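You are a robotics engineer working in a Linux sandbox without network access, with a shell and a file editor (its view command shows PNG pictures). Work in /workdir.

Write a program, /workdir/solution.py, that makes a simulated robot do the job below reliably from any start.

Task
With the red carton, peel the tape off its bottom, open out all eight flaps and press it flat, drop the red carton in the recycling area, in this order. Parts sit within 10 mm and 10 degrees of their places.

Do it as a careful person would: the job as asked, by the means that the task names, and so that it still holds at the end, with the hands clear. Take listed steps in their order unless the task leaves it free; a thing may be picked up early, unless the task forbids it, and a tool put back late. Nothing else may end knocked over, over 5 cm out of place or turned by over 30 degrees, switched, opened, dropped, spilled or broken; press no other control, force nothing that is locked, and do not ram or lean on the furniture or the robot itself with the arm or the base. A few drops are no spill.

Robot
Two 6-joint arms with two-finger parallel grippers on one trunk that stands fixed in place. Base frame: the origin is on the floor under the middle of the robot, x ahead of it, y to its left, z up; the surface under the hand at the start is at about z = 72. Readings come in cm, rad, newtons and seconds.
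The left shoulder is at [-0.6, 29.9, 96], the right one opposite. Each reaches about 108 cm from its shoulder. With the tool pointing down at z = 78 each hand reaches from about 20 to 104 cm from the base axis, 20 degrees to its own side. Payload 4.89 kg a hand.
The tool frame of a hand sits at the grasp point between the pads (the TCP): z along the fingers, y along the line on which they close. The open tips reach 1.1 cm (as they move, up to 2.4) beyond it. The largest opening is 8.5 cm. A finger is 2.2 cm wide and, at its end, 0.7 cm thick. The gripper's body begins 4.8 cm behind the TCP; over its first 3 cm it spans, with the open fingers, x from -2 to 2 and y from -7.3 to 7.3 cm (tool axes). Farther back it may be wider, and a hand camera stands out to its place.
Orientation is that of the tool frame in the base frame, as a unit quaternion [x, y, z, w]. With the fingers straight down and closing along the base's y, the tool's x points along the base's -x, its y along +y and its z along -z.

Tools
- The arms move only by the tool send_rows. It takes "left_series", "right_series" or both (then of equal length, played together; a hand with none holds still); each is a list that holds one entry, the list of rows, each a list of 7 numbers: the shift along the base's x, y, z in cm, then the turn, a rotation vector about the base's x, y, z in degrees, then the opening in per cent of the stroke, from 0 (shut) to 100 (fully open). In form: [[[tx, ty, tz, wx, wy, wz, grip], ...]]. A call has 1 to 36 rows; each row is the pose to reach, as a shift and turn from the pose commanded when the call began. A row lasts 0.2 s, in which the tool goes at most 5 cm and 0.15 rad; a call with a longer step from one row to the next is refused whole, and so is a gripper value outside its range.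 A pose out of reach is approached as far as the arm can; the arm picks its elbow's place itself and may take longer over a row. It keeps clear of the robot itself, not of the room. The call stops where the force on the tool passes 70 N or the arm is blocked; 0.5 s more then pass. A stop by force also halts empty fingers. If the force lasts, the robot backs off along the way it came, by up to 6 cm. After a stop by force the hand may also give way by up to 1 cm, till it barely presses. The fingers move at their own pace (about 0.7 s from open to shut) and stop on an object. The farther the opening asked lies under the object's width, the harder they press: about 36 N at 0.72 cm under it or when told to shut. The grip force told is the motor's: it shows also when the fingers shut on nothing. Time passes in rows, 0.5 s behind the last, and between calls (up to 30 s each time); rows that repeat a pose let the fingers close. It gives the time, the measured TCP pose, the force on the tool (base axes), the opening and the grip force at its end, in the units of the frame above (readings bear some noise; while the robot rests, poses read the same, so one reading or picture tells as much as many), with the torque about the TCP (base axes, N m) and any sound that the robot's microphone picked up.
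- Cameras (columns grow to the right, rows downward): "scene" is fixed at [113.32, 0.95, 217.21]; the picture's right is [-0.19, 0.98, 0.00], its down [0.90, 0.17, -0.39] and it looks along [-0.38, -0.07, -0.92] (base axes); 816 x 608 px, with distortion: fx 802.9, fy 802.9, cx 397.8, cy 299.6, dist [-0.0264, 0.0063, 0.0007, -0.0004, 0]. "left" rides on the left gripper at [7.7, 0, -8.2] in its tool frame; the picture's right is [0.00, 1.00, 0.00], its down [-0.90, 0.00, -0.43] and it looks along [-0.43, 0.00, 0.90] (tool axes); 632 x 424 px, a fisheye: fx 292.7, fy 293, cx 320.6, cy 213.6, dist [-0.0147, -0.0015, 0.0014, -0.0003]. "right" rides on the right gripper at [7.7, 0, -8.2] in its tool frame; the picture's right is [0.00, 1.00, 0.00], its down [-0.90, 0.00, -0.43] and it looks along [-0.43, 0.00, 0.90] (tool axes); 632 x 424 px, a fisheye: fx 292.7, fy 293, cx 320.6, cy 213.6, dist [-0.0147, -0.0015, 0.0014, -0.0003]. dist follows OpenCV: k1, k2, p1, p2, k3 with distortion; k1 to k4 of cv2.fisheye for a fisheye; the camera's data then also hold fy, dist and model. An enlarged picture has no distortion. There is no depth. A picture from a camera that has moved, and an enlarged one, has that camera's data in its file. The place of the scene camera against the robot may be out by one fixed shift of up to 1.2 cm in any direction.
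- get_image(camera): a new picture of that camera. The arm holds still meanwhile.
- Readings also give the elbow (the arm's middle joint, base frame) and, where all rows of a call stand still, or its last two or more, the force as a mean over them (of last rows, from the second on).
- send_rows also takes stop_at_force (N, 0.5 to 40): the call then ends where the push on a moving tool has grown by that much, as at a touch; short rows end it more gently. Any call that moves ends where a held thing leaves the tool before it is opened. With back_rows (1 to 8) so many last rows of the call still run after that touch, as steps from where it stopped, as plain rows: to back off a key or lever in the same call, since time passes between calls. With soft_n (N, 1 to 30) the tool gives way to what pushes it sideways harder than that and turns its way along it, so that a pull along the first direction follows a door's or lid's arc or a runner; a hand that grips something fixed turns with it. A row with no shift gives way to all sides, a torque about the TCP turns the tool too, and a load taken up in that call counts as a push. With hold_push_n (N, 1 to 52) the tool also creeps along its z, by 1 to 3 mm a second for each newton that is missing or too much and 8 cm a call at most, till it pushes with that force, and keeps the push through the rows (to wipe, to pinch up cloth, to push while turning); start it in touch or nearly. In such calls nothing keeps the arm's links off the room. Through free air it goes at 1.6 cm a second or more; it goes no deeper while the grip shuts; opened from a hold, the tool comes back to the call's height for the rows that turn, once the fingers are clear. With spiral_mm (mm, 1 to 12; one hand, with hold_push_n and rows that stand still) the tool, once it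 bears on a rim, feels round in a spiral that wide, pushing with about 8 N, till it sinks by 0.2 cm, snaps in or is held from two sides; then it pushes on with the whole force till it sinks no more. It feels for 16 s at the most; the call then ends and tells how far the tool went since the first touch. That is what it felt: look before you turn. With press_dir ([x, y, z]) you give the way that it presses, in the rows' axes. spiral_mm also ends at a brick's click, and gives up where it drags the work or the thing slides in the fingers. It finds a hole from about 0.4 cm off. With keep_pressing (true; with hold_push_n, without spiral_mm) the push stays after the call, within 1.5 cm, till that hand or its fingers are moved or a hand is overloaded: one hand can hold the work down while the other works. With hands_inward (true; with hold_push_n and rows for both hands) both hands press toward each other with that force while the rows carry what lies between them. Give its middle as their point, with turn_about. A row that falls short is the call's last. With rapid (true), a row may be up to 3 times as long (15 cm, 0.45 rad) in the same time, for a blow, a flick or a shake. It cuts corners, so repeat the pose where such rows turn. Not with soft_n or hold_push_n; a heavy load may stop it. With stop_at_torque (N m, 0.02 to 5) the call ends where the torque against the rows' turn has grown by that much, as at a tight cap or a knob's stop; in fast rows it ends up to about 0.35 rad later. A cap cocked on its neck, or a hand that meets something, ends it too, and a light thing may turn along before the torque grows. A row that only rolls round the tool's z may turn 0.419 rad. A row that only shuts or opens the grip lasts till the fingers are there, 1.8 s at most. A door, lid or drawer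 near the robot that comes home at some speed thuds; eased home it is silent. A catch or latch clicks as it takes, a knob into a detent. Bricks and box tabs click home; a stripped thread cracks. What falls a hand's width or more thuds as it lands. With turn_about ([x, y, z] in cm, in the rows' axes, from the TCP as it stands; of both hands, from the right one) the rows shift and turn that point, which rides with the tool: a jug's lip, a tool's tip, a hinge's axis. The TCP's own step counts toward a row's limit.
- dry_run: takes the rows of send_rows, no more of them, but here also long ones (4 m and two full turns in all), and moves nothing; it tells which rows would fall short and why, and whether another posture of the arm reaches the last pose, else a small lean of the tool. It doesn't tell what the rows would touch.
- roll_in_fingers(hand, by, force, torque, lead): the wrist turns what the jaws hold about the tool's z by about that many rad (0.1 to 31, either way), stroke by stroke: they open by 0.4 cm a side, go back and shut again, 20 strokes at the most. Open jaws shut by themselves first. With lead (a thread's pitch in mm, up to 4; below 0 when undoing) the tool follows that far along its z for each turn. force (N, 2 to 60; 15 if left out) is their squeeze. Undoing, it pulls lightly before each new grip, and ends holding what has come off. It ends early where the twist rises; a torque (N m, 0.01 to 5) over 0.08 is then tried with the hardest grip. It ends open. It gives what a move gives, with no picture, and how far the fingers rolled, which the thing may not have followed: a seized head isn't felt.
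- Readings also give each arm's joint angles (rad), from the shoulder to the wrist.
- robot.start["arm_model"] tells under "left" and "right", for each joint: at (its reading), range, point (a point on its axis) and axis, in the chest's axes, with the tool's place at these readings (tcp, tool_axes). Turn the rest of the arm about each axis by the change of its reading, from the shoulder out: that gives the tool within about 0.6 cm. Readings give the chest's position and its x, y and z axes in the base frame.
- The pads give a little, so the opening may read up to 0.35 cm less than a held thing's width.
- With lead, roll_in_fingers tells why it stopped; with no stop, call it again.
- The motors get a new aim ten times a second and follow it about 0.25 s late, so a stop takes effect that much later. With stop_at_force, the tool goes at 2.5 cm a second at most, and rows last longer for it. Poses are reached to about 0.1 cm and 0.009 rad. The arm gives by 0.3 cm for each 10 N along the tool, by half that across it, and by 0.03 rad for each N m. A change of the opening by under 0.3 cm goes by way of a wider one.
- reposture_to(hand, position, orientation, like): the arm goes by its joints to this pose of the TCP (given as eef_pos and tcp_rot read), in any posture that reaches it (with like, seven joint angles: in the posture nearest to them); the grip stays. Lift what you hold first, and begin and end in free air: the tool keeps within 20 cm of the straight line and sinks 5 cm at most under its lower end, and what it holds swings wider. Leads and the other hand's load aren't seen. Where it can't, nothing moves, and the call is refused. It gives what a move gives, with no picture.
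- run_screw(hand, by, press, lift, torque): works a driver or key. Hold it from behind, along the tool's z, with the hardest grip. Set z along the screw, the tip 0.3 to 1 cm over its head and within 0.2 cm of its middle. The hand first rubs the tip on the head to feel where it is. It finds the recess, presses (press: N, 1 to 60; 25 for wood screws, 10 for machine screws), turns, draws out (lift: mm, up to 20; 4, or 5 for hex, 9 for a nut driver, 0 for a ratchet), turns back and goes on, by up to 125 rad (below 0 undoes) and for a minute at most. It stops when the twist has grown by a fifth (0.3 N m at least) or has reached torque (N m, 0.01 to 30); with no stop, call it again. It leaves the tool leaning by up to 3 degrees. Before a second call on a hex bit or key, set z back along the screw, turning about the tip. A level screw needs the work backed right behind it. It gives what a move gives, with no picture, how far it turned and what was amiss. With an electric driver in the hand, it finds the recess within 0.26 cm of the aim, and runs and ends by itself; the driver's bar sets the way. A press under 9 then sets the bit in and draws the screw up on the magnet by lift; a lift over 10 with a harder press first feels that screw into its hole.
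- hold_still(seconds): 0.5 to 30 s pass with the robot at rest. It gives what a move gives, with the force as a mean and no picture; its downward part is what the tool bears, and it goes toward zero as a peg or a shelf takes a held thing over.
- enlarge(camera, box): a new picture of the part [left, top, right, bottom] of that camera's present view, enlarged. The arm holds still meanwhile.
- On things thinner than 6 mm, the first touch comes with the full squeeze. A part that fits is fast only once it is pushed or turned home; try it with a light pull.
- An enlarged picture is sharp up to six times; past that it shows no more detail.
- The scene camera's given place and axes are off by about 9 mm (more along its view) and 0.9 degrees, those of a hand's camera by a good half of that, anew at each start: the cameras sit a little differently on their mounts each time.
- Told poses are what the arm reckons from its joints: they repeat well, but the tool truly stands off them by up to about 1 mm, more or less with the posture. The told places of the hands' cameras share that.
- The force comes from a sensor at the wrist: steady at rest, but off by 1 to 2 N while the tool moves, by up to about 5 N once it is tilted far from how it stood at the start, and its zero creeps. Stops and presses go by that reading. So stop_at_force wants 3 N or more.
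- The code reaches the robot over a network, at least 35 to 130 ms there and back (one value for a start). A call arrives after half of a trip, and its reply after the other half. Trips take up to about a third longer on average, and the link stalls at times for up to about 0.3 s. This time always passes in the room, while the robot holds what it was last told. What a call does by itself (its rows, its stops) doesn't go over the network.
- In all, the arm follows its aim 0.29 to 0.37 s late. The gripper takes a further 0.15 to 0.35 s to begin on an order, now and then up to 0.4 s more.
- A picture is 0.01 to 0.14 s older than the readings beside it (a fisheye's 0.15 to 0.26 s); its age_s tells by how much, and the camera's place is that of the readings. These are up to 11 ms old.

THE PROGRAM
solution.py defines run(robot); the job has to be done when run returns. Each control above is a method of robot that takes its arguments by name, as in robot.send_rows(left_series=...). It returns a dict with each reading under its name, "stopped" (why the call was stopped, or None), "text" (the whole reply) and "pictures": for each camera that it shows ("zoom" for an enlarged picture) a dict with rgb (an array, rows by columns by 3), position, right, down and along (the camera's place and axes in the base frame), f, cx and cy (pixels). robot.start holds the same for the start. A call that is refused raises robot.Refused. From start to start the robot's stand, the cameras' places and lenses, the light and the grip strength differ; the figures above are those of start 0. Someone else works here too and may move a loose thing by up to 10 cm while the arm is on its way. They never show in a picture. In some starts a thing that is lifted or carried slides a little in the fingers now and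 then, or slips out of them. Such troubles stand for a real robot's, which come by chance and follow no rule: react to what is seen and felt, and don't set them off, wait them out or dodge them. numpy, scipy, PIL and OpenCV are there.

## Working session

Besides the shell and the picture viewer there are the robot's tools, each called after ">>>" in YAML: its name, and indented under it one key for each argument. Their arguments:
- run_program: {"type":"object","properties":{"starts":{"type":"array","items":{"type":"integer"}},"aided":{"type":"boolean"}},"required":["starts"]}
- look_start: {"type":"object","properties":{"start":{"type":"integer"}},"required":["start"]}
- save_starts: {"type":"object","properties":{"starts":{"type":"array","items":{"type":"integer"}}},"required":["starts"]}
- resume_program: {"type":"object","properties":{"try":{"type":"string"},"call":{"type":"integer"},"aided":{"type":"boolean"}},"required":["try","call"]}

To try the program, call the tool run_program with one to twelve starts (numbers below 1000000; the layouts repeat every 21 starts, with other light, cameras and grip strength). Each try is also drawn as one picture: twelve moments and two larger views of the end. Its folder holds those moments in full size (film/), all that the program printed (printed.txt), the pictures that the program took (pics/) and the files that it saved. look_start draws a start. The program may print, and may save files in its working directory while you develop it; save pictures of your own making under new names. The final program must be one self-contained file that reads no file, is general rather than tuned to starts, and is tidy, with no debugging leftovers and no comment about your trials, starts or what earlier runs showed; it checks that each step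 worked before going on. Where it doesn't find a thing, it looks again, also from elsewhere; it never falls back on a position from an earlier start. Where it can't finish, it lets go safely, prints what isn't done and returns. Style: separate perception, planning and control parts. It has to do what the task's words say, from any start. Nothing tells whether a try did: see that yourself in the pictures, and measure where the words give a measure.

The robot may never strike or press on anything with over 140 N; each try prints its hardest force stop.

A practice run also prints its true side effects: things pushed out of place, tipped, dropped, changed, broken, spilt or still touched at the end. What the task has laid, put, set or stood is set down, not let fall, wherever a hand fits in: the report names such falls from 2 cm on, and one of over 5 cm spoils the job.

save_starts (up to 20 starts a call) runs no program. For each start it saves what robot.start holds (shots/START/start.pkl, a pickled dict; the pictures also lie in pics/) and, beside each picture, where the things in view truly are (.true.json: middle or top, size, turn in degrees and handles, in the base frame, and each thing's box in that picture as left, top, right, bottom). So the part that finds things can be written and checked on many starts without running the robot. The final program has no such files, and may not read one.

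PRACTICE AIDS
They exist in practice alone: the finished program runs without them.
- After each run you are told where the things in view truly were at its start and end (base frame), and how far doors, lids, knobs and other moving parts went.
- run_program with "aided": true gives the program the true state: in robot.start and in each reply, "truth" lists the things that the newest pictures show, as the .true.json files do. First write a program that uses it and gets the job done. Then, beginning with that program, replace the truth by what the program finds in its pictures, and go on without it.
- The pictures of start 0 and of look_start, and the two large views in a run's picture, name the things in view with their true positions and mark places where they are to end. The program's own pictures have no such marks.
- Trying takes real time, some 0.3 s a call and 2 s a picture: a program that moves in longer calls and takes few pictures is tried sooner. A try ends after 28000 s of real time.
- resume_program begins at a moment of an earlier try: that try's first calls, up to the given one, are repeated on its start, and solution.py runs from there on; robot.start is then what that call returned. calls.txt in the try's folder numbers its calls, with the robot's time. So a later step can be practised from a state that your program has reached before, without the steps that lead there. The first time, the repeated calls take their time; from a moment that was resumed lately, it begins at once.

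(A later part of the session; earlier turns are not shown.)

```bash
cd /workdir/dev; cat base.py; echo ------; cat base2.py; echo -----; cat x.py
```

```text
Z=A(0,0,1)
def hd(deg): return A(np.cos(np.radians(deg)),np.sin(np.radians(deg)),0)
def ang(v): return np.degrees(np.arctan2(v[1],v[0]))
class Pose:
    def __init__(s,O,R): s.O=np.array(O,float); s.R=R
    def __call__(s,u,v,w): return s.O+s.R@A(u,v,w)
    def about(s,p,Q): return Pose(p+Q@(s.O-p),Q@s.R)
    def moved(s,d): return Pose(s.O+d,s.R)
def true_pose(b,cams=('scene',),guess=None):
    """frame of the right wall (u along it)"""
    if type(b.r).__name__=='Fake': return guess
    T={}
    for c in cams:
        r=b.pic(c); tr(r); T.update({x['name']:x for x in r['truth'] or []})
    for n,v in (('red carton side panel',-9.65),('red carton far side panel',9.65)):
        if n in T:
            t=T[n]; w=unit(t['axis']); u=unit(A(*t['centre'])-t['pivot']); u=unit(rot(w,-np.sign(v)*0.66)@u); R=frame(w,x=u)
            C=Pose(A(*t['centre'])-R@A(13.25,v,8.8),R)
            if v>0:
                a=np.radians(t['now']); C=C.moved(-R@A(19*np.sin(a),19*(np.cos(a)-1),0))
            print('   pose',C.O,'u',R[:,0],'w',R[:,2],'mid',C(13.25,0,8.8),'psi %.1f'%ang(-R[:,2])); return C
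    return guess
def lying(mid,psi):
    R=frame(-hd(psi),x=hd(psi-90)); return Pose(A(mid[0],mid[1],72)-R@A(13.25,-9.8,8.8),R)
def upright(mid,yaw):
    R=rot(Z,yaw); return Pose(A(mid[0],mid[1],72)-R@A(13.25,0,0),R)
def probe(b,h,xy):
    b.go(h,A(*xy,77),DOWN,0); b.grip(h,0)
    b.rows({h:b.path(h,[(A(*xy,72.5),None,0)],v=0.2)},stop_at_force=5); b.show('probe')
    b.go(h,A(*xy,85))
def s1(b,C,mid,psi):
    h='right'; R=C.R@DOWN
    b.way(h,[(C(13.25,7.5,34),R,100),(C(13.25,7.5,22.8),None,None)])
    b.way(h,[(C(13.25,7.5+2.15*k/8,22.8),None,100-12.5*k) for k in range(1,9)]+[(None,None,0)]*3); b.show('flap held')
    def hand(C,a):
        Q=C.R@rot([1,0,0],a); return C(13.25,9.65,17.4)+Q@A(0,0,5.4),Q@DOWN,0
    m0=C(13.25,0,0)[:2]; y0=ang(C.R[:,0]); d=(psi-90-y0)%360; m1=A(*mid)+18.5*hd(psi)[:2]
    way=[hand(upright(m0+(m1-m0)*k,y0+d*k).moved(0.2*Z),0) for k in np.linspace(0,1,28)]
    b.way(h,way); b.show('turned'); true_pose(b)
    C1=upright(m1,psi-90); way=[]
    for t in np.linspace(0,90,19)[1:]:
        Ct=C1.about(C1(0,-9.8,0),rot(C1.R[:,0],t)).moved(0.1*Z); way.append(hand(Ct,-t))
    b.way(h,way+[hand(lying(mid,psi),-90)],v=2); b.show('tipped'); true_pose(b); Ct=lying(mid,psi)
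    b.grip(h,60)
    b.way(h,[(b.p[h]+1.5*Z+Ct.R[:,2]*4,None,None),(b.p[h]+12*Z+Ct.R[:,2]*5,None,None)])
def tab_hand(phi,beta):
    f=np.radians(phi); t=A(np.sin(f),0,np.cos(f)); n=A(np.cos(f),0,-np.sin(f)); be=np.radians(beta)
    z=-t*np.cos(be)-A(0,1,0)*np.sin(be); x=t*np.sin(be)-A(0,1,0)*np.cos(be)
    return frame(z,x=x),n
def s3(b,C,beta=60,phi=70):
    h='right'; Rl,n=tab_hand(phi,beta); R=C.R@Rl; z=Rl[:,2]; x=Rl[:,0]
    def tcp(w,gap,g): # wall-side finger's pad corner
        return C(*(A(26.65+gap+0.7*n[0],-1.2,w)+n*(g*0.085/2)-2.35*z+1.1*x))
    g=45
    b.way(h,[(tcp(-8,7,g)+A(0,0,10),R,g),(tcp(0,5,g)+A(0,0,1),R,g),(tcp(7.6,4,g),R,g)]); b.pic(h)
    b.go(h,tcp(7.6,0.1,g),v=1); b.show('wall'); tr(b.pic(h))
    b.go(h,tcp(4.7,0.1,g),v=0.4); b.show('under'); tr(b.pic(h))
    b.way(h,[(tcp(4.62,0.1,k),R,k) for k in (40,35,30,25,20,15,10,5,0,0,0,0)]); b.show('pinch'); tr(b.pic(h))

def tape(b,C,cams=('scene','right')):
    o={}
    for c in cams:
        r=b.pic(c)
        for t in r['truth'] or []:
            if t['name']=='red carton tape length':
                p=C.R.T@(A(*t['pivot'])-C.O); o[(round(p[0],1),round(p[2],1))]=round(t['now'])
            if t['name']=='red carton far side panel': o['yaw']=round(ang(A(*t['axis']))-ang(C.R[:,2]),1); o['shear']=t['now']
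    print('     tape',o)
def loc(b,C,tag):
    F=C.R.T@b.F('right'); G=C.R.T@b.F('left'); p=C.R.T@(b.pos('right')-C.O)
    print(tag,'[%d] p(%.2f %.2f) pull %.1f at %.0f v%.1f Mz %.2f | hold u%.1f w%.1f N%.1f w%.2f'%(b.n,p[0],p[2],np.hypot(F[0],F[2]),np.degrees(np.arctan2(-F[0],-F[2]))%360,F[1],b.last['right_moment'][2],G[0],G[2],G[1],b.last['right_gripper_width']))
def flaps(b,cams=('scene','right'),tag=''):
    o={}
    for c in cams:
        r=b.pic(c)
        for t in r['truth'] or []:
            n=t['name']
            if n.startswith('red carton') and 'now' in t and 'tape' not in n: o[n[11:].replace(' flap','').replace('bottom ','b').replace('top ','t').replace('far side panel','shear').replace('side panel','shear').replace('end panel','shear')]=round(t['now'])
    print('     ',tag,' '.join('%s=%d'%kv for kv in sorted(o.items())))
def aim(head,pitch,roll=0):
    z=hd(head)*np.cos(np.radians(pitch))-Z*np.sin(np.radians(pitch)); return rot(z,roll)@frame(z,x=Z if pitch<89 else hd(head))

def press(b,h,C,u,w,xdir,via,f=48):
    p=C(u,9.8,w)+2.4*Z; R=frame(-Z,x=xdir)
    b.way(h,[(C(via[0],9.8,via[1])+16*Z,R,0),(p+7*Z,R,0),(p+0.5*Z,None,0)])
    r=b.rows({h:[(b.p[h],R,0)]*10},hold_push_n=f,keep_pressing=True); b.sync(h); b.show('press')
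def sc(a): return A(np.sin(np.radians(a)),np.cos(np.radians(a)))
def s4(b,C,phi=70,end=190):
    h='right'; J0=C(26.7,0,4.5); p0,R0=b.p[h],b.R[h]
    def hand(T,aT):
        Q=rot(Z,aT-phi); return C(T[0],0,T[1])+Q@(p0-J0),Q@R0,0
    b.way(h,[hand((26.7,4.5),a) for a in np.linspace(phi,110,7)[1:]]); loc(b,C,'tab up')
    for lo,hi in ((0,40),(40,80),(80,120),(120,155),(155,end)):
        b.way(h,[hand(A(26.7,0)+A(-0.2,-0.4)*min(1,a/90)+4.5*sc(a),np.interp(a,[0,90,end],[110,120,150])) for a in np.linspace(lo,hi,9)[1:]]); loc(b,C,'a1=%d'%hi)
    flaps(b)
    for s in np.arange(3,31,3.0):
        r=b.go(h,*hand(A(26.5-s,-0.4)+(4.5+s)*sc(end),150),v=0.8); loc(b,C,'s=%.2f'%s)
        if s%6==0: flaps(b,('right',))
        if r['stopped']: break
def s5(b,xy):
    h='right'
    b.way(h,[(A(*xy,82.3),None,0),(A(*xy,75.6),None,0)])
    b.rows({h:b.path(h,[(A(*xy,74),None,0)],v=0.2)},stop_at_force=3); b.show('down')
    b.grip(h,40); b.way(h,[(b.p[h]+12*Z,None,None),(A(50,-55,105),DOWN,0)])
def wedge(b,C,delta=40,pitch=25):
    h='left'; R=aim(ang(-C.R[:,0])-delta,pitch,90); d=-sc(90-delta)
    E=lambda uw,v:(C(uw[0],v,uw[1])-2.35*R[:,2]+1.1*R[:,0],R,0)
    K=A(26.65,0.5)+A(0.03,-0.03)
    b.way(h,[(C(38,22,6),None,0),(C(36,14,0),R,0),E(K-5*d+A(1,-1),1),E(K-2*d+A(0.3,-0.3),1)]); r=b.pic(h); b.zoom(h,[220,150,420,300])
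    for s in (-0.5,0,0.35,0.7):
        b.go(h,*E(K+s*d,1),v=0.3); print('s',s,C.R.T@b.F(h)); flaps(b,('left',))
    P=K+0.7*d
    for k in range(3):
        P=P+0.6*A(-0.3,-0.95); b.go(h,*E(P,1),v=0.3); print('out',P,C.R.T@b.F(h)); flaps(b,('left',))
    b.go(h,*E(A(23.5,-2.5),1.8),v=0.5); print('in',C.R.T@b.F(h)); flaps(b,('left',))
    for a0,a1 in ((20,90),(90,195)):
        b.way(h,[E((23.5,0.2-7.5*sc(a)[0]),9.65-7.5*sc(a)[1]) for a in np.linspace(a0,a1,12)]); print('arc',C.R.T@b.F(h)); flaps(b,('left','scene'))
    b.way(h,[(b.p[h]+8*C.R[:,0]-2*C.R[:,2],None,0),(A(42,15,112),DOWN,0)]); flaps(b,('left','scene'))
def lower_flap(b,C):
    h='right'; R=aim(ang(C.R[:,2]),60,180); T=lambda v,w:(C(13.25,v,w)-2.35*R[:,2],R,0)
    b.way(h,[(C(13.25,22,-10),R,0),T(5,-4),T(1.2,1.2),T(-2.2,2.0)]); flaps(b,('right',))
    b.way(h,[T(-9.65+max(0.95,7*sc(a)[1]),0.2-7*sc(a)[0]+1.2*sc(a)[1]) for a in np.linspace(0,85,12)]); print(b.F(h)); flaps(b,('right',))
    b.go(h,b.p[h]+8*Z); flaps(b,('right',))
def end_flap(b,C,sg):
    """sg=+1: back flap"""
    h='right'; u0=13.25+sg*13.25
    R=aim(ang(C.R[:,2])+sg*45,50,180); T=lambda u,w,R=R:(C(u,-3,w)-2.35*R[:,2],R,0)
    b.way(h,[(C(13.25,6,-10),R,0),T(13.25-sg*6,-4),T(13.25+sg*1.5,3),T(13.25+sg*5,4.3)]); print(b.F(h)); flaps(b,('right',))
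    way=[]
    for a in np.linspace(-25,110,16):
        way.append(T(u0-sg*7.5*sc(a)[1],0.5-7.5*sc(a)[0]))
    b.way(h,way[:8]); print(b.F(h)); flaps(b,('right',))
    b.way(h,way[8:]); print(b.F(h)); flaps(b,('right',))
    b.go(h,C(13.25,6,-14)); flaps(b,('right',))
------
def FK(b): return type(b.r).__name__=='Fake'
def tipat(C,R,u,v,w): return (C(u,v,w)-2.35*R[:,2],R,0)
def fl(b,C,h='right'): return np.round(C.R.T@b.F(h),1)
def side_flaps(b,C):
    h='right'; hu=ang(-C.R[:,0])
    R=aim(hu+40,50,180)
    def lead(R,u,v,w):
        x=R[:,0]*np.sign(R[2,0]); y=R[:,1]*np.sign(-R[:,1]@C.R[:,2])
        return (C(u,v,w)-2.35*R[:,2]-1.1*x-0.7*y,R,0)
    b.way(h,[(C(33,24,-8),R,0),lead(R,29,0,-1.5)]); b.pic(h)
    b.way(h,[lead(R,27,0,-0.3),lead(R,26.1,0,-0.3)],v=0.4); print('in',fl(b,C)); flaps(b,(h,))
    b.way(h,[lead(R,25.6,0,-1.2),lead(R,25.0,0.3,-2.6)],v=0.4); print('out',fl(b,C)); flaps(b,(h,))
    R=aim(hu+10,45,180)
    b.way(h,[lead(R,24.0,0.5,-3.2)],v=0.5); print('turn',fl(b,C)); flaps(b,(h,))
    def up(a): # finger under the upper flap
        s,c=sc(a); return lead(R,24,9.65-7*s-2.6*c,0.2-7*c-0.6+0.6*c)
    b.way(h,[up(a) for a in np.linspace(55,0,9)]); print('up',fl(b,C)); flaps(b,(h,'scene'))
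    b.way(h,[up(a) for a in np.linspace(-7,-28,4)]); print('up',fl(b,C)); flaps(b,(h,'scene'))
    R2=aim(hu+10,60,180)
    b.way(h,[up(0),lead(R,24,1,-5),lead(R2,24,0.5,-1.8)]); print('mid',fl(b,C)); flaps(b,(h,))
    def dn(a):
        s,c=sc(a); return lead(R2,23.5,-9.65+7.3*s+1.8*c,0.2-7.3*c-0.3)
    b.way(h,[dn(a) for a in np.linspace(70,0,10)]); print('down',fl(b,C)); flaps(b,(h,))
    b.way(h,[lead(R2,29,-3,-8),lead(R2,28,6,-14)]); flaps(b,(h,'scene'))
def end_flap(b,C,sg):
    h='right'; u0=13.25+sg*13.25
    R=aim(ang(C.R[:,2])+sg*35,36,180); y=R[:,1]*np.sign(R[:,1]@C.R[:,2])
    T=lambda u,w,v=-4: (C(u,v,w)-1.1*R[:,2]-4.25*y,R,100)
    b.way(h,[T(13.25-sg*5,-9,0),T(13.25-sg*3,-4,-3),T(13.25+sg*1.2,2.8),T(13.25+sg*4.6,2.6)]); print(fl(b,C)); flaps(b,(h,))
    def P(a):
        s,c=sc(a); return T(u0-sg*(7.8*s+0.6*c),0.5-7.8*c+0.6*s,np.interp(a,[40,90],[-2.5,-4]))
    b.way(h,[P(a) for a in np.linspace(95,40,8)],v=1); print(fl(b,C)); flaps(b,(h,))
    b.way(h,[P(a) for a in np.linspace(32,-35,8)]); print(fl(b,C)); flaps(b,(h,))
    b.way(h,[P(10),T(13.25,-10,0)]); flaps(b,(h,))
def shear(b,C):
    h='left'; p0=b.p[h].copy()
    P=lambda a: (p0+C.R@A(19*sc(a)[0],19*(sc(a)[1]-1),0),None,0)
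    r=b.way(h,[P(a) for a in np.linspace(0,40,14)[1:]],stop_at_force=25); print('shear',fl(b,C,h)); flaps(b,('scene','right'))
def wait(b,t):
    if not FK(b): b.r.hold_still(seconds=t)
def push(b,h,C,u,w,f,n=8):
    b.way(h,[(C(u,-9.8+k,w)+2.4*Z,None,0) for k in (2.8,2.2,1.8,1.5)])
    b.rows({h:[(b.p[h],b.R[h],0)]*n},hold_push_n=f); b.sync(h); print('push',u,w,b.F(h),b.pos(h)[2]-2.4-72)
def press_flat(b,C):
    h='right'; R=frame(-Z,x=-C.R[:,2]); T=lambda u,hh,w:(C(u,-9.8+hh,w)+2.4*Z,R,0)
    b.way(h,[T(12,16,12),T(12,7,16)]+[T(12,2.0+6.5*sc(a)[0],17.1+6.5*sc(a)[1]-1.1) for a in (70,55,40,25)]); push(b,h,C,12,22.5,15,6)
    for u,w in ((22,22),(26,8.8),(8,8.8),(12,-5),(24,-5)):
        b.way(h,[(b.p[h]+3*Z,None,0),T(u,4,w)]); push(b,h,C,u,w,25,6)
    b.way(h,[(b.p[h]+12*Z,None,0)]); flaps(b,('scene','left','right'))
def repost(b,h,p,R,like):
    q=np.radians(like); rep=b.r.reposture_to(hand=h,position=list(map(float,p)),orientation=list(map(float,Rot.from_matrix(R).as_quat())),like=list(map(float,np.insert(q,2,0))))
    b.last=rep; b.n+=1; b.sync(h); print('repost',np.round(np.degrees(rep[h+'_joint angles'])),rep['stopped'])
def carry(b,C,area):
    h='left'; hu=ang(-C.R[:,0]); R=aim(hu,0,90); G=C(45.5-1.8,-9.8+0.7,8.8)
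    b.go(h,A(G[0],G[1]+5,112)); repost(b,h,G+A(0,3,35),aim(hu,45,90),[15,10,120,0,-60,-90])
    z=R[:,2]
    b.way(h,[(G-5.5*z+14*Z,R,60),(G-5.5*z,R,60)],w=5); b.pic(h); b.show('before'); b.go(h,G,v=1); b.pic(h); b.show('in')
    b.way(h,[(None,None,g) for g in (45,30,15,0,0,0,0)]); b.show('grip'); flaps(b,('scene','left'))
    b.go(h,G+9*Z,v=1); b.show('lift'); flaps(b,('scene','left','right')); true_pose(b)
    R1=aim(0,0,90); G1=A(area[0]-22.5,area[1],72.7)
    b.go(h,G1+9*Z,R1,v=2,w=4); b.show('over'); flaps(b,('scene','left','right')); true_pose(b)
    b.go(h,G1+5.5*Z,aim(0,7,90),v=1); b.show('low'); flaps(b,('scene','left','right')); true_pose(b)
    tip=G1+5.5*Z+A(2.4,0,-0.6)
    def H(tip,pitch,g):
        R=aim(0,pitch,90); y=R[:,1]*np.sign(R[2,1]); return tip-(2.4-1.3*(g/100)**2)*R[:,2]+y*g*0.0425,R,g
    b.way(h,[H(tip,8,15),H(tip,12,30),H(tip-1*Z,22,60),H(tip-2.5*Z,35,90),H(A(tip[0],tip[1],73),50,100)],v=1,w=4); b.show('tilt'); flaps(b,('scene','left')); true_pose(b)
    b.way(h,[H(A(tip[0]-1,tip[1],72.7),70,100)],v=1,w=3); b.show('steep'); flaps(b,('scene','left')); true_pose(b)
    b.way(h,[H(A(tip[0]-5,tip[1],72.7),70,100)],v=0.5); b.show('out'); flaps(b,('scene','left')); true_pose(b)
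    b.go(h,b.p[h]+A(-8,0,22),aim(0,55,90)); flaps(b,('scene','left','right'))
    repost(b,h,A(50,area[1]-5,110),DOWN,[0,10,80,90,90,0]); flaps(b,('scene','left','right'))
def ease(n): return (1-np.cos(np.linspace(0,np.pi,n+1)[1:]))/2
def s1(b,C,mid,psi):
    h='right'; R=C.R@DOWN
    b.way(h,[(C(13.25,7.5,34),R,100),(C(13.25,7.5,22.8),None,None)])
    b.way(h,[(C(13.25,7.5+2.15*k/8,22.8),None,100-12.5*k) for k in range(1,9)]+[(None,None,0)]*3); b.show('flap held')
    D=np.hypot(19.45,17.4); top=72+D+5.4
    p0=b.p[h].copy(); p1=C(13.25,3,0); p1[2]=top+2
    b.way(h,[(p0+(p1-p0)*A(k*k,k*k,k),None,0) for k in ease(10)]); b.show('hang'); true_pose(b)
    y0=ang(C.R[:,0]); d=(psi-90-y0)%360; e=A(*mid,top+2)+8.7*hd(psi)
    b.way(h,[(p1+(e-p1)*k+A(-5,0,0)*np.sin(np.pi*k),rot(Z,y0+d*k)@DOWN,0) for k in ease(30)]); b.show('turned'); true_pose(b)
    way=[(e-1*Z,None,0),(e-1.7*Z,None,0),(e-2*Z,None,0)]
    for t in np.linspace(0,np.degrees(np.arctan2(17.4,19.45)),12)[1:]:
        s,c=sc(t); way.append((A(e[0],e[1],72+5.4+D*c)-D*s*hd(psi),None,0))
    b.way(h,way,v=2); b.show('tipped'); true_pose(b); Ct=lying(mid,psi)
    b.grip(h,100)
    b.way(h,[(b.p[h]+7*Z,None,None),(b.p[h]+13*Z-Ct.R[:,2]*6,None,None)])
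def slide(b,h,C,C1):
    H=lambda C,hh:(C(22.75 if h=='right' else 28,-9.8+hh,8.8)+1.1*Z,frame(-Z,x=-C.R[:,2] if h=='right' else C.R[:,0]),100)
    b.way(h,[H(C,10),H(C,3),H(C,2.2),H(C,1.7),H(C,1.4)])
    b.rows({h:[(b.p[h],b.R[h],100)]*4},hold_push_n=12); b.sync(h); b.show('on flat')
    p,R,_=H(C1,0); p[2]=b.p[h][2]
    b.way(h,[(p,R,100)],v=1,w=2,hold_push_n=12); b.sync(h); b.show('slid')
    b.way(h,[(b.p[h]+20*Z,None,100),(A(45,-45 if h=='right' else 12,110),DOWN,0)])

-----
def run(robot):
    b=Bot(robot); off=robot.off if FK(b) else A(*b.truth['recycling area']['top'])-A(88.5,12,72)
    C=true_pose(b,guess=Pose(A(59,-21,72)+off,rot(Z,2.8)))
    b.go('left',[42,20,115])
    mid=(68+off[0],-17+off[1]); psi=ang(A(*mid)-A(6,-42))-153
    s1(b,C,mid,psi)
    b.go('right',[45,-40,115],DOWN)
    C=true_pose(b,guess=lying(mid,psi))
    press(b,'left',C,20,10,C.R[:,2],(33,8))
    C=true_pose(b,guess=C)
    s3(b,C); s4(b,C); s5(b,(49+off[0],-92)); flaps(b); print('CALL',b.n)
    b.rows({'left':[(b.p['left'],b.R['left'],0)]*6},hold_push_n=25,keep_pressing=True); b.sync('left'); b.show('press')
    C=true_pose(b,guess=C)
    side_flaps(b,C); print('CALL',b.n)
    C=true_pose(b,guess=C)
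    b.go('right',C(15,8,-16),aim(ang(C.R[:,2])-20,60,180))
    end_flap(b,C,-1); end_flap(b,C,1); print('CALL',b.n)
    b.go('right',C(18,20,-20),aim(ang(C.R[:,2]),60,180)); true_pose(b)
    shear(b,C); b.go('left',[42,20,115],DOWN); print('CALL',b.n)
    C=true_pose(b,guess=C)
    press_flat(b,C); print('CALL',b.n)
    C=true_pose(b,guess=C)
    C1=lying((0,0),-138); C1=C1.moved(A(53,0.5,72)+off-C1(45.5,-9.8,8.8)); slide(b,'right',C,C1); print('CALL',b.n)
    C=true_pose(b,guess=C1)
    carry(b,C,A(88.5,12)+off[:2])
    C1=lying((0,0),-90); C1=C1.moved(A(88.5,12,72)+off-C1(22.75,-9.8,8.8)); C=true_pose(b,guess=C1.moved(A(-10,0,0))); slide(b,'left',C,C1); flaps(b,('scene','left','right'))
    print('.'*2500)
```

```bash
cd /workdir/dev; cat e6.py; echo -----; cat cam.py; echo -----; cat fake.py; echo ----; cat kin.py; echo ----; cat pr.sh mont.py
```

```text
def segs(b,C,cams=('right',)):
    o={}
    for c in cams:
        r=b.pic(c)
        for t in r['truth'] or []:
            if t['name'].startswith('red carton tape') and 'pivot' in t:
                p=C.R.T@(A(*t['pivot'])-C.O); c_=C.R.T@(A(*t['centre'])-C.O); o[(round(c_[0],1),round(p[2],1))]='(%.1f,%.1f)@%d'%(p[0],p[2],t['now'])
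    return ' '.join([o[k] for k in sorted(o)][-4:])
def run(robot):
    b=Bot(robot); b.g['right']=0; b.g['left']=0
    C=true_pose(b,('scene','left','right'))
    h='right'; J0=C(26.7,0,4.5); p0,R0=b.p[h],b.R[h]; phi=70
    F0=A(0.1,1.0,-2.2)
    def hand(T,aT):
        Q=rot(Z,aT-phi); return C(T[0],0,T[1])+Q@(p0-J0),Q@R0,0
    def pull():
        F=-C.R.T@(b.F(h)-F0); return F[[0,2]]
    b.way(h,[hand((26.7,4.5),a) for a in np.linspace(phi,110,7)[1:]])
    r=4.6; K=A(26.65,-0.1)
    for a in np.arange(0,215,7.0):
        th=max(110,a+30)
        rep=b.rows({h:[hand(K+r*sc(a),th)]*3})
        F=pull(); Fr=F@sc(a); Ft=F@sc(a+90)
        print('a%3d r%.2f Ft%5.1f Fr%5.1f |F|%5.1f at%4.0f w%.2f gf%2.0f'%(a,r,Ft,Fr,np.hypot(*F),np.degrees(np.arctan2(*F))%360,b.last['right_gripper_width'],b.last['right_grip_force']),segs(b,C,('right','scene')))
        want=np.clip(max(Ft,3)/np.tan(np.radians(th-a)),-4,10)
        r+=np.clip((want-Fr)/35,-0.2,0.2)
        if b.last['right_gripper_width']<0.01: break
    print('.'*2500)
-----
import cv2, json
def load_pic(path):
    d=json.load(open(path.replace('.png','.json')))
    for k in ('position','right','down','along','dist'):
        if k in d: d[k]=np.array(d[k],float)
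    d['rgb']=cv2.imread(path)[...,::-1].copy(); return d
def project(c,P):
    P=np.asarray(P,float)-c['position']; x=P@c['right']; y=P@c['down']; z=P@c['along']
    m=c.get('model'); k=c.get('dist')
    if m=='fisheye':
        r=np.hypot(x,y)+1e-9; t=np.arctan2(r,z); s=t*(1+k[0]*t**2+k[1]*t**4+k[2]*t**6+k[3]*t**8)/r; a,b=x*s,y*s
    else:
        a,b=x/z,y/z
        if m=='radial':
            r=a*a+b*b; s=1+k[0]*r+k[1]*r*r+k[4]*r**3
            a,b=a*s+2*k[2]*a*b+k[3]*(r+2*a*a),b*s+k[2]*(r+2*b*b)+2*k[3]*a*b
    return np.stack([c['f']*a+c['cx'],c.get('fy',c['f'])*b+c['cy']],-1)
def rays(c,uv):
    uv=np.asarray(uv,float).reshape(-1,1,2); K=np.array([[c['f'],0,c['cx']],[0,c.get('fy',c['f']),c['cy']],[0,0,1]])
    m=c.get('model')
    if m=='fisheye': n=cv2.fisheye.undistortPoints(uv,K,np.array(c['dist']))
    else: n=cv2.undistortPoints(uv,K,np.array(c['dist']) if m else None)
    n=n.reshape(-1,2); d=n[:,:1]*c['right']+n[:,1:]*c['down']+c['along']
    return d/np.linalg.norm(d,axis=1)[:,None]
def onz(c,uv,z):
    d=rays(c,uv); return c['position']+d*((z-c['position'][2])/d[:,2])[:,None]
def tri(obs):
    M=np.zeros((3,3)); v=np.zeros(3)
    for c,uv in obs:
        d=rays(c,uv)[0]; Q=np.eye(3)-np.outer(d,d); M+=Q; v+=Q@c['position']
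    return np.linalg.solve(M,v)
def ortho(c,z,x0=25,x1=120,y0=-80,y1=50,s=6):
    X,Y=np.meshgrid(np.arange(x1,x0,-1/s),np.arange(y1,y0,-1/s),indexing='ij')
    uv=project(c,np.stack([X,Y,np.full_like(X,z)],-1)).astype(np.float32)
    return cv2.remap(c['rgb'],uv[...,0],uv[...,1],cv2.INTER_LINEAR)
-----
from L import *
def seg_d(a,b,c,d):
    t=np.linspace(0,1,12)[:,None]; P=a+(b-a)*t; v=d-c
    s=np.clip((P-c)@v/max(v@v,1e-9),0,1)[:,None]
    return np.linalg.norm(P-c-s*v,axis=1).min()
def caps(arm,q):
    p,R,P,X=arm.fk(q); z=R[:,2]; y=R[:,1]; x=R[:,0]; C=p-24.2*z
    o=unit(P[4]-P[3]); e=unit(C-P[4])
    return {'upper':(P[1],P[2]+13.1*o,5.5),'elbow':(P[2]+2*o,P[2]+14*o,6),'fore':(P[2],P[3],4.2),'w1':(P[3]-2*o,P[4],4.5),'w2':(P[4]-e,C,4.5),
      'w3':(C-2*z,p-11*z,4.3),'body':(p-7*z-4.3*y,p-7*z+4.3*y,2.2),'fing':(p-5*z,p+1.3*z,1.1),'cam':(p+7.7*x-8.2*z,p+8.7*x-10.5*z,2.3)}
class Refused(Exception): pass
class Fake:
    Refused=Refused
    def __init__(s,start,verbose=True):
        s.start=pickle.load(open(f'/workdir/shots/{start}/start.pkl','rb')); s.verbose=verbose
        T={}
        for c in ['scene','left','right']:
            for t in json.load(open(f'/workdir/shots/{start}/pics/000_{c}.true.json'))['things']: T[t['name']]=t
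        s.start['truth']=list(T.values()); s.off=A(*T['recycling area']['top'])-A(88.5,12,72)
        s.arm={h:Arm(s.start['arm_model'][h]) for h in('left','right')}; s.q={h:s.arm[h].q0.copy() for h in s.arm}
        s.cmd={h:(A(*s.start[h+'_eef_pos']),Rot.from_quat(s.start[h+'_tcp_rot']).as_matrix()) for h in s.arm}; s.t=0; s.n=0; s.g={h:100 for h in s.arm}
    def at(s,spec):
        for h,(p,R) in spec.items():
            s.q[h],e=s.arm[h].follow(p,R,s.q[h]); s.cmd[h]=(p,R)
        s.start=s.rep(); return s
    def rep(s):
        r=dict(s.start); r['text']=''; r['time']=s.t; r['truth']=None
        for h in s.arm:
            p,R,_,_=s.arm[h].fk(s.q[h]); r[h+'_eef_pos']=list(p); r[h+'_tcp_rot']=list(Rot.from_matrix(R).as_quat()); r[h+'_gripper_width']=s.g[h]*0.085
            r[h+'_joint angles']=list(np.insert(s.q[h],2,0))
        return r
    def clear(s):
        K={h:caps(s.arm[h],s.q[h]) for h in s.arm}; o=s.off; out={}
        out['arms']=min((seg_d(a[0],a[1],b[0],b[1])-a[2]-b[2],i+'/'+j) for i,a in K['left'].items() for j,b in K['right'].items())
        out['pole']=min((min(np.linalg.norm(P-np.clip(P,A(59.5,37.5,0)+o,A(120,42,250)+o)) for P in np.linspace(a[0],a[1],14))-a[2],i) for i,a in K['left'].items())
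        for h in K:
            out[h[0]+'tab']=min((min(np.linalg.norm(P-np.clip(P,lo+o,hi+o)) for P in np.linspace(a[0],a[1],5) for lo,hi in((A(40,-150,40),A(60,-7,72)),(A(60,-150,40),A(113,38,72))))-a[2],i) for i,a in K[h].items() if i!='fing')
            out[h[0]+'self']=min((seg_d(K[h][i][0],K[h][i][1],K[h][j][0],K[h][j][1])-K[h][i][2]-K[h][j][2],i+'/'+j) for i in('fore','upper') for j in('w3','body','cam'))
            lo,hi=A(-20,-55,70),A(20,55,80)
            out[h[0]+'plate']=min((min(np.linalg.norm(P-np.clip(P,lo,hi)) for P in np.linspace(a[0],a[1],6))-a[2],i) for i,a in K[h].items() if i not in('upper','elbow'))
            lo,hi=A(86,-120,72)+o,A(113,-36,100)+o
            out[h[0]+'box']=min((min(np.linalg.norm(P-np.clip(P,lo,hi)) for P in np.linspace(a[0],a[1],5))-a[2],i) for i,a in K[h].items())
        return out
    def send_rows(s,left_series=None,right_series=None,**kw):
        S={h:v[0] for h,v in(('left',left_series),('right',right_series)) if v}; s.n+=1
        n=len(next(iter(S.values()))); worst={}; err={h:0 for h in S}; dq={h:0 for h in S}; sing={h:9 for h in S}; new={}
        for k in range(n):
            for h in S:
                r=np.array(S[h][k]); p=s.cmd[h][0]+r[:3]; R=Rot.from_rotvec(np.radians(r[3:6])).as_matrix()@s.cmd[h][1]
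                q,e=s.arm[h].follow(p,R,s.q[h]); dq[h]=max(dq[h],np.abs(q-s.q[h]).max()); s.q[h]=q; err[h]=max(err[h],e); new[h]=(p,R); s.g[h]=r[6]
                sing[h]=min(sing[h],abs(np.sin(q[4])))
            if k%2==0 or k==n-1:
                for a,v in s.clear().items(): worst[a]=min(worst.get(a,(999,'')),v)
        s.cmd.update(new); s.t+=0.2*n+0.6
        bad=any(e>2e-3 for e in err.values()) or any(v[0]<3 for v in worst.values()) or any(v>0.4 for v in dq.values()) or any(v<0.25 for v in sing.values())
        if s.verbose or bad:
            print('  !!' if bad else '    ','call',s.n,*['%s q%s err%.3f dq%.2f s%.2f'%(h[0],np.round(np.degrees(s.q[h])).astype(int),err[h],dq[h],sing[h]) for h in S],*['%s=%.0f(%s)'%(a,*v) for a,v in worst.items() if v[0]<6])
        return s.rep()
    def reposture_to(s,hand,position,orientation,like=None):
        R=Rot.from_quat(orientation).as_matrix(); q0=s.q[hand] if like is None else np.array(like)[[0,1,3,4,5,6]]
        q,e=s.arm[hand].ik(A(*position),R,q0,200); s.q[hand]=q; s.cmd[hand]=(A(*position),R); s.n+=1
        print('  !!' if e>2e-3 else '    ','call',s.n,'reposture',np.round(np.degrees(q)),'err%.3f'%e); return s.rep()
    def get_image(s,**k): return s.rep()
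    enlarge=get_image; hold_still=get_image
if __name__=='__main__':
    import sys
    ns={}; exec(open('/workdir/solution.py').read(),ns); ns['Bot'].show=lambda s,tag='':print(tag) if tag else None
    for st in sys.argv[1:]: print('START',st); ns['run'](Fake(int(st)).at(ns['FAKE_AT']() if 'FAKE_AT' in ns else {}))
----
class Arm:
    IDX=[0,1,3,4,5,6]
    def __init__(s,m):
        i=s.IDX
        s.q0=np.array(m['at'])[i]; s.lim=np.array(m['range'])[i]
        s.pt=np.array(m['point'])[i]+[0,0,96]; s.ax=np.array(m['axis'])[i]; s.ax/=np.linalg.norm(s.ax,axis=1)[:,None]
        s.tcp=np.array(m['tcp'])+[0,0,96]; s.R0=Rot.from_matrix(np.array(m['tool_axes']).T).as_matrix()
    def fk(s,q):
        R=np.eye(3); t=np.zeros(3); P=[];X=[]
        Rs=Rot.from_rotvec(s.ax*(q-s.q0)[:,None]).as_matrix()
        for k in range(6):
            P.append(R@s.pt[k]+t); X.append(R@s.ax[k])
            t=t+R@(s.pt[k]-Rs[k]@s.pt[k]); R=R@Rs[k]
        return R@s.tcp+t,R@s.R0,np.array(P),np.array(X)
    def ik(s,p,R,q,n=30):
        q=q.copy()
        for _ in range(n):
            p1,R1,P,X=s.fk(q)
            e=np.r_[(p-p1)/30,Rot.from_matrix(R@R1.T).as_rotvec()]
            if np.linalg.norm(e)<1e-4: break
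            J=np.r_[np.cross(X,p1-P).T/30,X.T]
            d=J.T@np.linalg.solve(J@J.T+1e-4*np.eye(6),e)
            q=np.clip(q+d*min(1,0.3/np.abs(d).max()),s.lim[:,0],s.lim[:,1])
        return q,np.linalg.norm(e)
    def follow(s,p,R,q):
        p0,R0,_,_=s.fk(q); rv=Rot.from_matrix(R@R0.T).as_rotvec()
        n=int(max(1,np.linalg.norm(p-p0)/5,np.linalg.norm(rv)/0.15))
        worst=0
        for k in range(1,n+1):
            q,e=s.ik(p0+(p-p0)*k/n,Rot.from_rotvec(rv*k/n).as_matrix()@R0,q); worst=max(worst,e)
        return q,worst
----
#!/bin/bash
d=${2:-$(ls -d /workdir/runs/*/ | tail -1)}; cat $d/printed.txt | sed 's/red carton //g; s/  */ /g; s/np.float64//g' | cut -c1-${1:-240} | grep -v '^\.\.\.' | grep -v '^ NOTE .*stopped in row'
import sys,glob
from PIL import Image, ImageDraw
def mont(files,out='/workdir/v/m.jpg',cols=2,scale=1.0):
    ims=[Image.open(f).convert('RGB') for f in files]
    ims=[i.resize((int(i.width*scale),int(i.height*scale)),Image.LANCZOS) for i in ims]
    w=max(i.width for i in ims); h=max(i.height for i in ims)
    rows=(len(ims)+cols-1)//cols
    M=Image.new('RGB',(w*cols,h*rows))
    for k,(i,f) in enumerate(zip(ims,files)):
        M.paste(i,(w*(k%cols),h*(k//cols))); ImageDraw.Draw(M).text((w*(k%cols)+3,h*(k//cols)+3),f.split('/')[-1],fill=(255,255,0))
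    M.save(out,quality=88)
if __name__=='__main__':
    mont(sys.argv[3:],cols=int(sys.argv[1]),scale=float(sys.argv[2]))
```

```bash
cd /workdir; ls runs/021_start7 runs/021_start7/pics | head -150; dev/pr.sh 200 runs/021_start7 | tail -90
```

```text
runs/021_start7:
calls.txt
film
film.png
pics
printed.txt
solution.py

runs/021_start7/pics:
000_left.json
000_left.png
000_right.json
000_right.png
000_scene.json
000_scene.png
001_scene.json
001_scene.png
007_scene.json
007_scene.png
010_scene.json
010_scene.png
012_scene.json
012_scene.png
017_scene.json
017_scene.png
021_scene.json
021_scene.png
023_right.json
023_right.png
026_right.json
026_right.png
028_right.json
028_right.png
031_right.json
031_right.png
040_scene.json
040_scene.png
041_right.json
041_right.png
044_right.json
044_right.png
048_right.json
048_right.png
052_right.json
052_right.png
055_right.json
055_right.png
059_right.json
059_right.png
066_scene.json
066_scene.png
067_right.json
067_right.png
069_scene.json
069_scene.png
071_right.json
071_right.png
074_right.json
074_right.png
076_right.json
076_right.png
078_right.json
078_right.png
081_right.json
081_right.png
082_scene.json
082_scene.png
084_right.json
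084_right.png
085_scene.json
085_scene.png
087_right.json
087_right.png
089_right.json
089_right.png
092_right.json
092_right.png
093_scene.json
093_scene.png
094_scene.json
094_scene.png
097_right.json
097_right.png
100_right.json
100_right.png
102_right.json
102_right.png
104_right.json
104_right.png
107_right.json
107_right.png
109_right.json
109_right.png
111_right.json
111_right.png
114_right.json
114_right.png
116_scene.json
116_scene.png
118_scene.json
118_scene.png
119_right.json
119_right.png
121_scene.json
121_scene.png
144_scene.json
144_scene.png
145_left.json
145_left.png
146_right.json
146_right.png
147_scene.json
147_scene.png
153_scene.json
153_scene.png
157_left.json
157_left.png
159_left.json
159_left.png
162_scene.json
162_scene.png
163_left.json
163_left.png
165_scene.json
165_scene.png
166_left.json
166_left.png
167_right.json
167_right.png
168_scene.json
168_scene.png
170_scene.json
170_scene.png
171_left.json
171_left.png
172_right.json
172_right.png
173_scene.json
173_scene.png
175_scene.json
175_scene.png
176_left.json
176_left.png
177_right.json
177_right.png
178_scene.json
178_scene.png
180_scene.json
180_scene.png
181_left.json
out [5.5 0.7 1.1]
 bback=90 bfront=90 bleft=70 bright=71 shear=0 tback=-31 tfront=-55 tleft=6 tright=50
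turn [ 6. -3.2 -3.7]
 bback=90 bfront=90 bleft=67 bright=70 shear=0 tback=-31 tfront=-55 tleft=8 tright=50
up [-0.4 -0.5 -0.5]
 bback=90 bfront=90 bleft=15 bright=70 shear=1 tback=-31 tfront=-55 tleft=11 tright=49
up [-0.8 -0.5 -0.7]
 bback=90 bfront=90 bleft=-19 bright=70 shear=1 tback=-31 tfront=-55 tleft=12 tright=49
mid [-0.8 -0. -0.4]
 bback=90 bfront=90 bleft=12 bright=70 shear=1 tback=-31 tfront=-55 tleft=14 tright=49
down [-0.9 0.7 0.1]
 bback=90 bfront=90 bleft=13 bright=7 shear=1 tback=-31 tfront=-55 tleft=16 tright=49
 bback=90 bfront=90 bleft=13 bright=17 shear=1 tback=-31 tfront=-55 tleft=17 tright=49
CALL 77
 bottom_back=90 bottom_front=90 bottom_left=13 bottom_right=17 end_panel=-1 far_side_panel=1 c[75.6, -12.9, 81.8] yaw-27.0 tilt90 side_panel=1 top_back=-31 top_front=-55 top_left=18 top_right=49
 pose [ 71.7 -20.68 81.8 ] u [-0.89 0.46 -0. ] w [0.46 0.89 0. ] mid [63.97 -6.78 81.75] psi -117.3
[-1.7 -0.1 1.5]
 bback=92 bfront=90 bleft=2 bright=19 shear=-1 tback=-31 tfront=-56 tleft=21 tright=49
[-2.2 -0. 1.7]
 bback=92 bfront=42 bleft=2 bright=0 shear=1 tback=-31 tleft=22 tright=49
[-1.5 0.2 0.3]
 bfront=-34 bleft=10 bright=2 shear=-1 tback=-31 tleft=22 tright=48
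 bback=92 bfront=-5 bleft=10 bright=2 shear=1 tback=-31 tfront=-56 tleft=22 tright=48
[-0.6 -0.7 1.7]
 bback=92 bfront=-4 bleft=2 bright=4 shear=1 tback=-31 tfront=-56 tleft=22 tright=48
[-0.4 -0.5 2.5]
 bback=45 bfront=-4 bleft=0 bright=2 shear=1 tback=-31 tfront=-56 tleft=22 tright=48
[-0.5 -0.3 1.7]
 bback=-32 bfront=-3 bleft=10 bright=2 shear=1 tback=-30 tfront=-56 tleft=22 tright=48
 bback=-5 bfront=-3 bleft=10 bright=3 shear=1 tback=-30 tfront=-56 tleft=22 tright=48
CALL 95
 bottom_back=-5 bottom_front=-3 bottom_left=10 bottom_right=3 end_panel=-1 far_side_panel=1 c[75.3, -13.2, 81.8] yaw-29.0 tilt90 side_panel=1 top_back=-30 top_front=-56 top_left=22 top_right=48
 pose [ 71.31 -20.99 81.8 ] u [-0.88 0.47 -0. ] w [0.47 0.88 0. ] mid [63.77 -6.98 81.75] psi -118.1
shear [-0.1 -0.2 -0. ]
 bback=0 bfront=0 bleft=0 bright=0 shear=88 tback=-61 tfront=-46 tleft=-10 tright=13
CALL 101
 bottom_front=-0 bottom_left=0 bottom_right=0 end_panel=-88 far_side_panel=88 c[68.8, -4.4, 72.7] yaw-11.0 tilt90 side_panel=88 top_left=-10
 pose [ 76.6 -14.95 81.8 ] u [-0.98 0.19 -0. ] w [0.19 0.98 0. ] mid [65.26 -3.79 81.75] psi -101.0
push 12 22.5 [-4.9 -2.3 14.3] 0.8099999999999881
push 22 22 [-6.9 -4.1 26.7] 0.7800000000000011
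push 26 8.8 [-6.3 -4.1 24.8] 1.039999999999992
push 8 8.8 [-8.2 -3.5 24. ] 0.7099999999999937
push 12 -5 [-7.2 -2. 24.3] 0.789999999999992
push 24 -5 [-8.3 -3.1 26. ] 0.9799999999999898
 bfront=0 bleft=0 bright=0 shear=-88 tback=-60 tfront=-2 tleft=3 tright=0
CALL 124
 bottom_front=-0 bottom_left=0 bottom_right=0 end_panel=-88 far_side_panel=88 c[68.9, -4.4, 72.7] yaw-11.0 tilt90 side_panel=88 top_back=-60 top_front=-2 top_left=3 top_right=0
 pose [ 76.6 -14.85 81.8 ] u [-0.98 0.19 -0. ] w [0.19 0.98 0. ] mid [65.27 -3.69 81.75] psi -101.0
[127] on flat t=192.5 L p[ 41.93 20.27 113.76] F[ 0. -0.1 -0.3] M[ 0.05 -0.03 0.03] w0.00 gf31 R p[56. -1.88 74.12] F[-1.7 0.1 12.3] M[-0.01 0.09 0.02] w8.56 gf1
[128] slid t=197.0 L p[ 41.92 20.27 113.76] F[-0.2 0.1 0. ] M[ 0.01 -0.06 0.03] w0.00 gf31 R p[63.05 -6.21 74.07] F[-6.6 4.1 11.1] M[0.18 0.14 0.1 ] w8.56 gf1
CALL 129
 c[72.2, -3.0, 72.7] yaw-2.0 tilt90 tape_length=18 tape_length=7 tape_length=96 top_left=3
repost [ 6. 4. 0. 97. -42. -62. -122.] None
[134] before t=209.8 L p[45.45 13.24 72.74] F[-0.8 -4.9 -0.5] M[-0.33 -0.3 0.49] w5.28 gf0 R p[ 45.16 -45.24 109.58] F[-0.7 0.3 0.9] M[-0.04 -0.11 0.01] w0.00 gf31
[136] in t=211.7 L p[49.13 9.15 72.72] F[-2. -4. -3.5] M[-0.28 -0.25 0.5 ] w5.28 gf0 R p[ 45.17 -45.22 109.58] F[-0.8 0.6 0.3] M[-0.09 -0.14 0.01] w0.00 gf32
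[137] grip t=215.0 L p[49.17 9.17 72.76] F[ 0.1 -5.6 -3. ] M[-0.3 -0.29 0.5 ] w0.00 gf27 R p[ 45.18 -45.22 109.58] F[-0.3 0. 0. ] M[-0.01 -0.08 0.01] w0.00 gf31
 bback=0 bfront=-1 bleft=1 bright=1 shear=63 tback=-63 tfront=-21 tleft=66 tright=-1
[140] lift t=217.6 L p[49.18 9.15 81.71] F[ 0.4 -6. -4.6] M[-0.32 -0.34 0.45] w0.00 gf27 R p[ 45.17 -45.22 109.58] F[-1. -0.1 0.2] M[ 0.02 -0.14 0. ] w0.00 gf31
 bfront=0 bleft=0 bright=1 shear=88 tback=-55 tfront=-11 tleft=3 tright=0
 bottom_front=-0 bottom_left=0 bottom_right=1 end_panel=-88 far_side_panel=88 c[72.4, -5.2, 72.7] yaw0.0 tilt90 side_panel=88 tape_length=18 tape_length=7 tape_length=96 top_front=-11 top_left=3 top_r
 pose [ 82.01 -14. 81.8 ] u [-1. 0. -0.] w [0. 1. 0.] mid [68.76 -5.2 81.75] psi -90.0
[145] over t=221.1 L p[60.97 22.01 81.7 ] F[ 0.2 -9.6 -5.5] M[ 0.08 -0.69 1.28] w0.00 gf28 R p[ 45.17 -45.22 109.58] F[-0.3 0.4 0.3] M[-0.07 -0.07 0.02] w0.00 gf32
 bfront=0 bleft=0 bright=1 shear=-88 tfront=-11 tleft=3 tright=0
 bottom_front=-0 bottom_left=0 bottom_right=1 end_panel=-88 far_side_panel=88 c[72.4, -5.2, 72.7] yaw0.0 tilt90 side_panel=88 tape_length=18 tape_length=7 tape_length=96 top_front=-11 top_left=3 top_r
 pose [ 82.01 -14. 81.8 ] u [-1. 0. -0.] w [0. 1. 0.] mid [68.76 -5.2 81.75] psi -90.0
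[150] low t=222.9 L p[60.97 22. 78.2 ] F[ 0.9 -8.7 -4.9] M[ 0.25 -0.58 1.16] w0.00 gf27 R p[ 45.18 -45.22 109.58] F[-0.7 0.3 0.8] M[-0.05 -0.13 0.01] w0.00 gf31
 bfront=0 bleft=0 bright=1 shear=-88 tfront=-11 tleft=3 tright=0
 bottom_front=-0 bottom_left=0 bottom_right=1 end_panel=-88 far_side_panel=88 c[72.4, -5.2, 72.7] yaw0.0 tilt90 side_panel=88 tape_length=18 tape_length=7 tape_length=96 top_front=-11 top_left=3 top_r
 pose [ 82.01 -14. 81.8 ] u [-1. 0. -0.] w [0. 1. 0.] mid [68.76 -5.2 81.75] psi -90.0
[155] tilt t=226.5 L p[65.89 21.96 76.66] F[ 0.3 -3.2 -3.1] M[ 0.39 -0.23 0.26] w8.47 gf0 R p[ 45.18 -45.22 109.58] F[-0.9 -0.2 0.7] M[ 0.05 -0.16 0. ] w0.00 gf31
 bfront=0 bleft=0 bright=1 shear=-88 tfront=-11 tleft=3 tright=0
 bottom_front=-0 bottom_left=0 bottom_right=1 end_panel=-88 far_side_panel=88 c[72.4, -5.2, 72.7] yaw0.0 tilt90 side_panel=88 tape_length=18 tape_length=7 tape_length=96 top_front=-11 top_left=3 top_r
 pose [ 82.01 -14. 81.8 ] u [-1. 0. -0.] w [0. 1. 0.] mid [68.76 -5.2 81.75] psi -90.0
[159] steep t=228.7 L p[66. 22. 75.22] F[ 0.5 -1.6 -1.5] M[ 0.25 -0.01 0.1 ] w8.47 gf0 R p[ 45.18 -45.22 109.58] F[-0.4 -0.2 0.5] M[ 0.03 -0.1 0.03] w0.00 gf32
 bfront=0 bleft=0 bright=1 shear=-88 tfront=-11 tleft=3 tright=0
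 bottom_front=-0 bottom_left=0 bottom_right=1 end_panel=-88 far_side_panel=88 c[72.4, -5.2, 72.7] yaw0.0 tilt90 side_panel=88 tape_length=18 tape_length=7 tape_length=96 top_front=-11 top_left=3 top_r
 pose [ 82.01 -14. 81.8 ] u [-1. 0. -0.] w [0. 1. 0.] mid [68.76 -5.2 81.75] psi -90.0
[163] out t=231.2 L p[62. 22.01 75.22] F[ 0.3 -1.5 -1.5] M[ 0.25 -0.05 0.08] w8.47 gf0 R p[ 45.18 -45.22 109.58] F[-0.5 0.4 0.2] M[-0.06 -0.1 0. ] w0.00 gf32
 bfront=0 bleft=0 bright=1 shear=-88 tfront=-11 tleft=3 tright=0
 bottom_front=-0 bottom_left=0 bottom_right=1 end_panel=-88 far_side_panel=88 c[72.4, -5.2, 72.7] yaw0.0 tilt90 side_panel=88 tape_length=18 tape_length=7 tape_length=96 top_front=-11 top_left=3 top_r
 pose [ 82.01 -14. 81.8 ] u [-1. 0. -0.] w [0. 1. 0.] mid [68.76 -5.2 81.75] psi -90.0
 shear=88 tfront=-11 tleft=3 tright=0
repost [14. -0. 0. 96. 96. 90. 14.] None
 shear=-88 tfront=-11 tleft=3 tright=0
 end_panel=-88 far_side_panel=88 c[72.4, -5.2, 72.7] yaw0.0 tilt90 tape_length=18 tape_length=7 tape_length=96 top_front=-11 top_left=3 top_right=0
 pose [ 82.01 -14. 81.88] u [-1. 0. -0.] w [0. 1. 0.] mid [68.76 -5.2 81.83] psi -90.0
[177] on flat t=243.1 L p[53.96 -5.2 74.16] F[-4.2 -0.1 12.6] M[ 0.1 -0.05 0.05] w8.56 gf2 R p[ 45.15 -45.22 109.59] F[-0.9 0.3 0.8] M[-0.06 -0.16 0.03] w0.00 gf31
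STOPPED stopped in row 18 (left hand): the force on the tool passed its limit at 79 N (the readings are from after the stop); the commanded pose is now the measured one
[178] slid t=247.1 L p[62.05 5.34 74.03] F[-7.7 3.6 5.9] M[ 0.05 -0.04 0.16] w8.60 gf3 R p[ 45.19 -45.17 109.57] F[-1.5 0. 0.2] M[ 0.01 -0.24 0.01] w0.00 gf32
 shear=-88 tfront=-34 tleft=3 tright=0
```

View /workdir/start0/pics/000_scene.png

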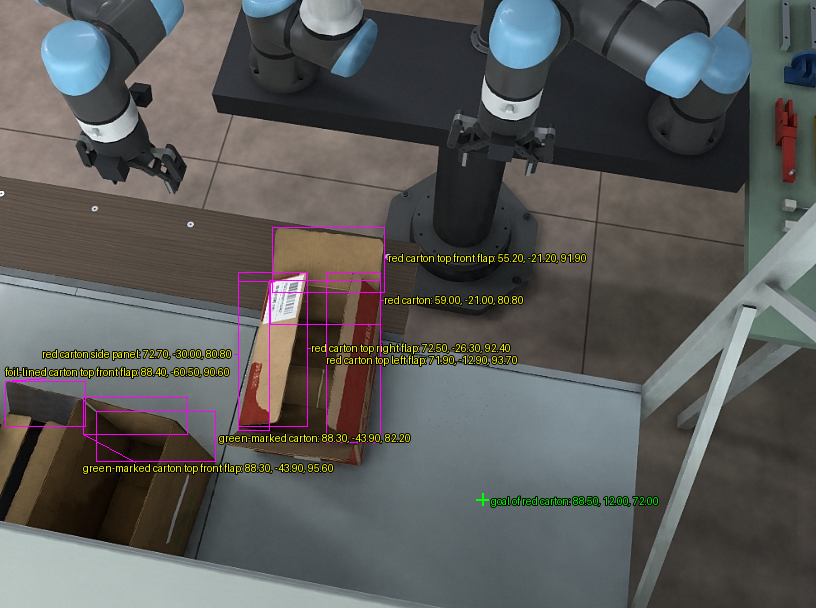

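```bash
cd /workdir/runs/021_start7/pics; python3 /workdir/dev/mont.py 2 0.9 121_scene.png 147_scene.png 153_scene.png 168_scene.png; cat ../calls.txt | sed -n 120,135p | cut -c1-250
```

```text
120 187.1 s send_rows
121 188.4 s send_rows
122 188.4 s get_image
123 188.5 s get_image
124 188.5 s get_image
125 188.6 s get_image
126 191.1 s send_rows
127 192.5 s send_rows
128 197.0 s send_rows
129 201.2 s send_rows
130 201.3 s get_image
131 202.5 s send_rows
132 206.3 s reposture_to
133 209.8 s send_rows
134 209.8 s get_image
135 211.7 s send_rows
```

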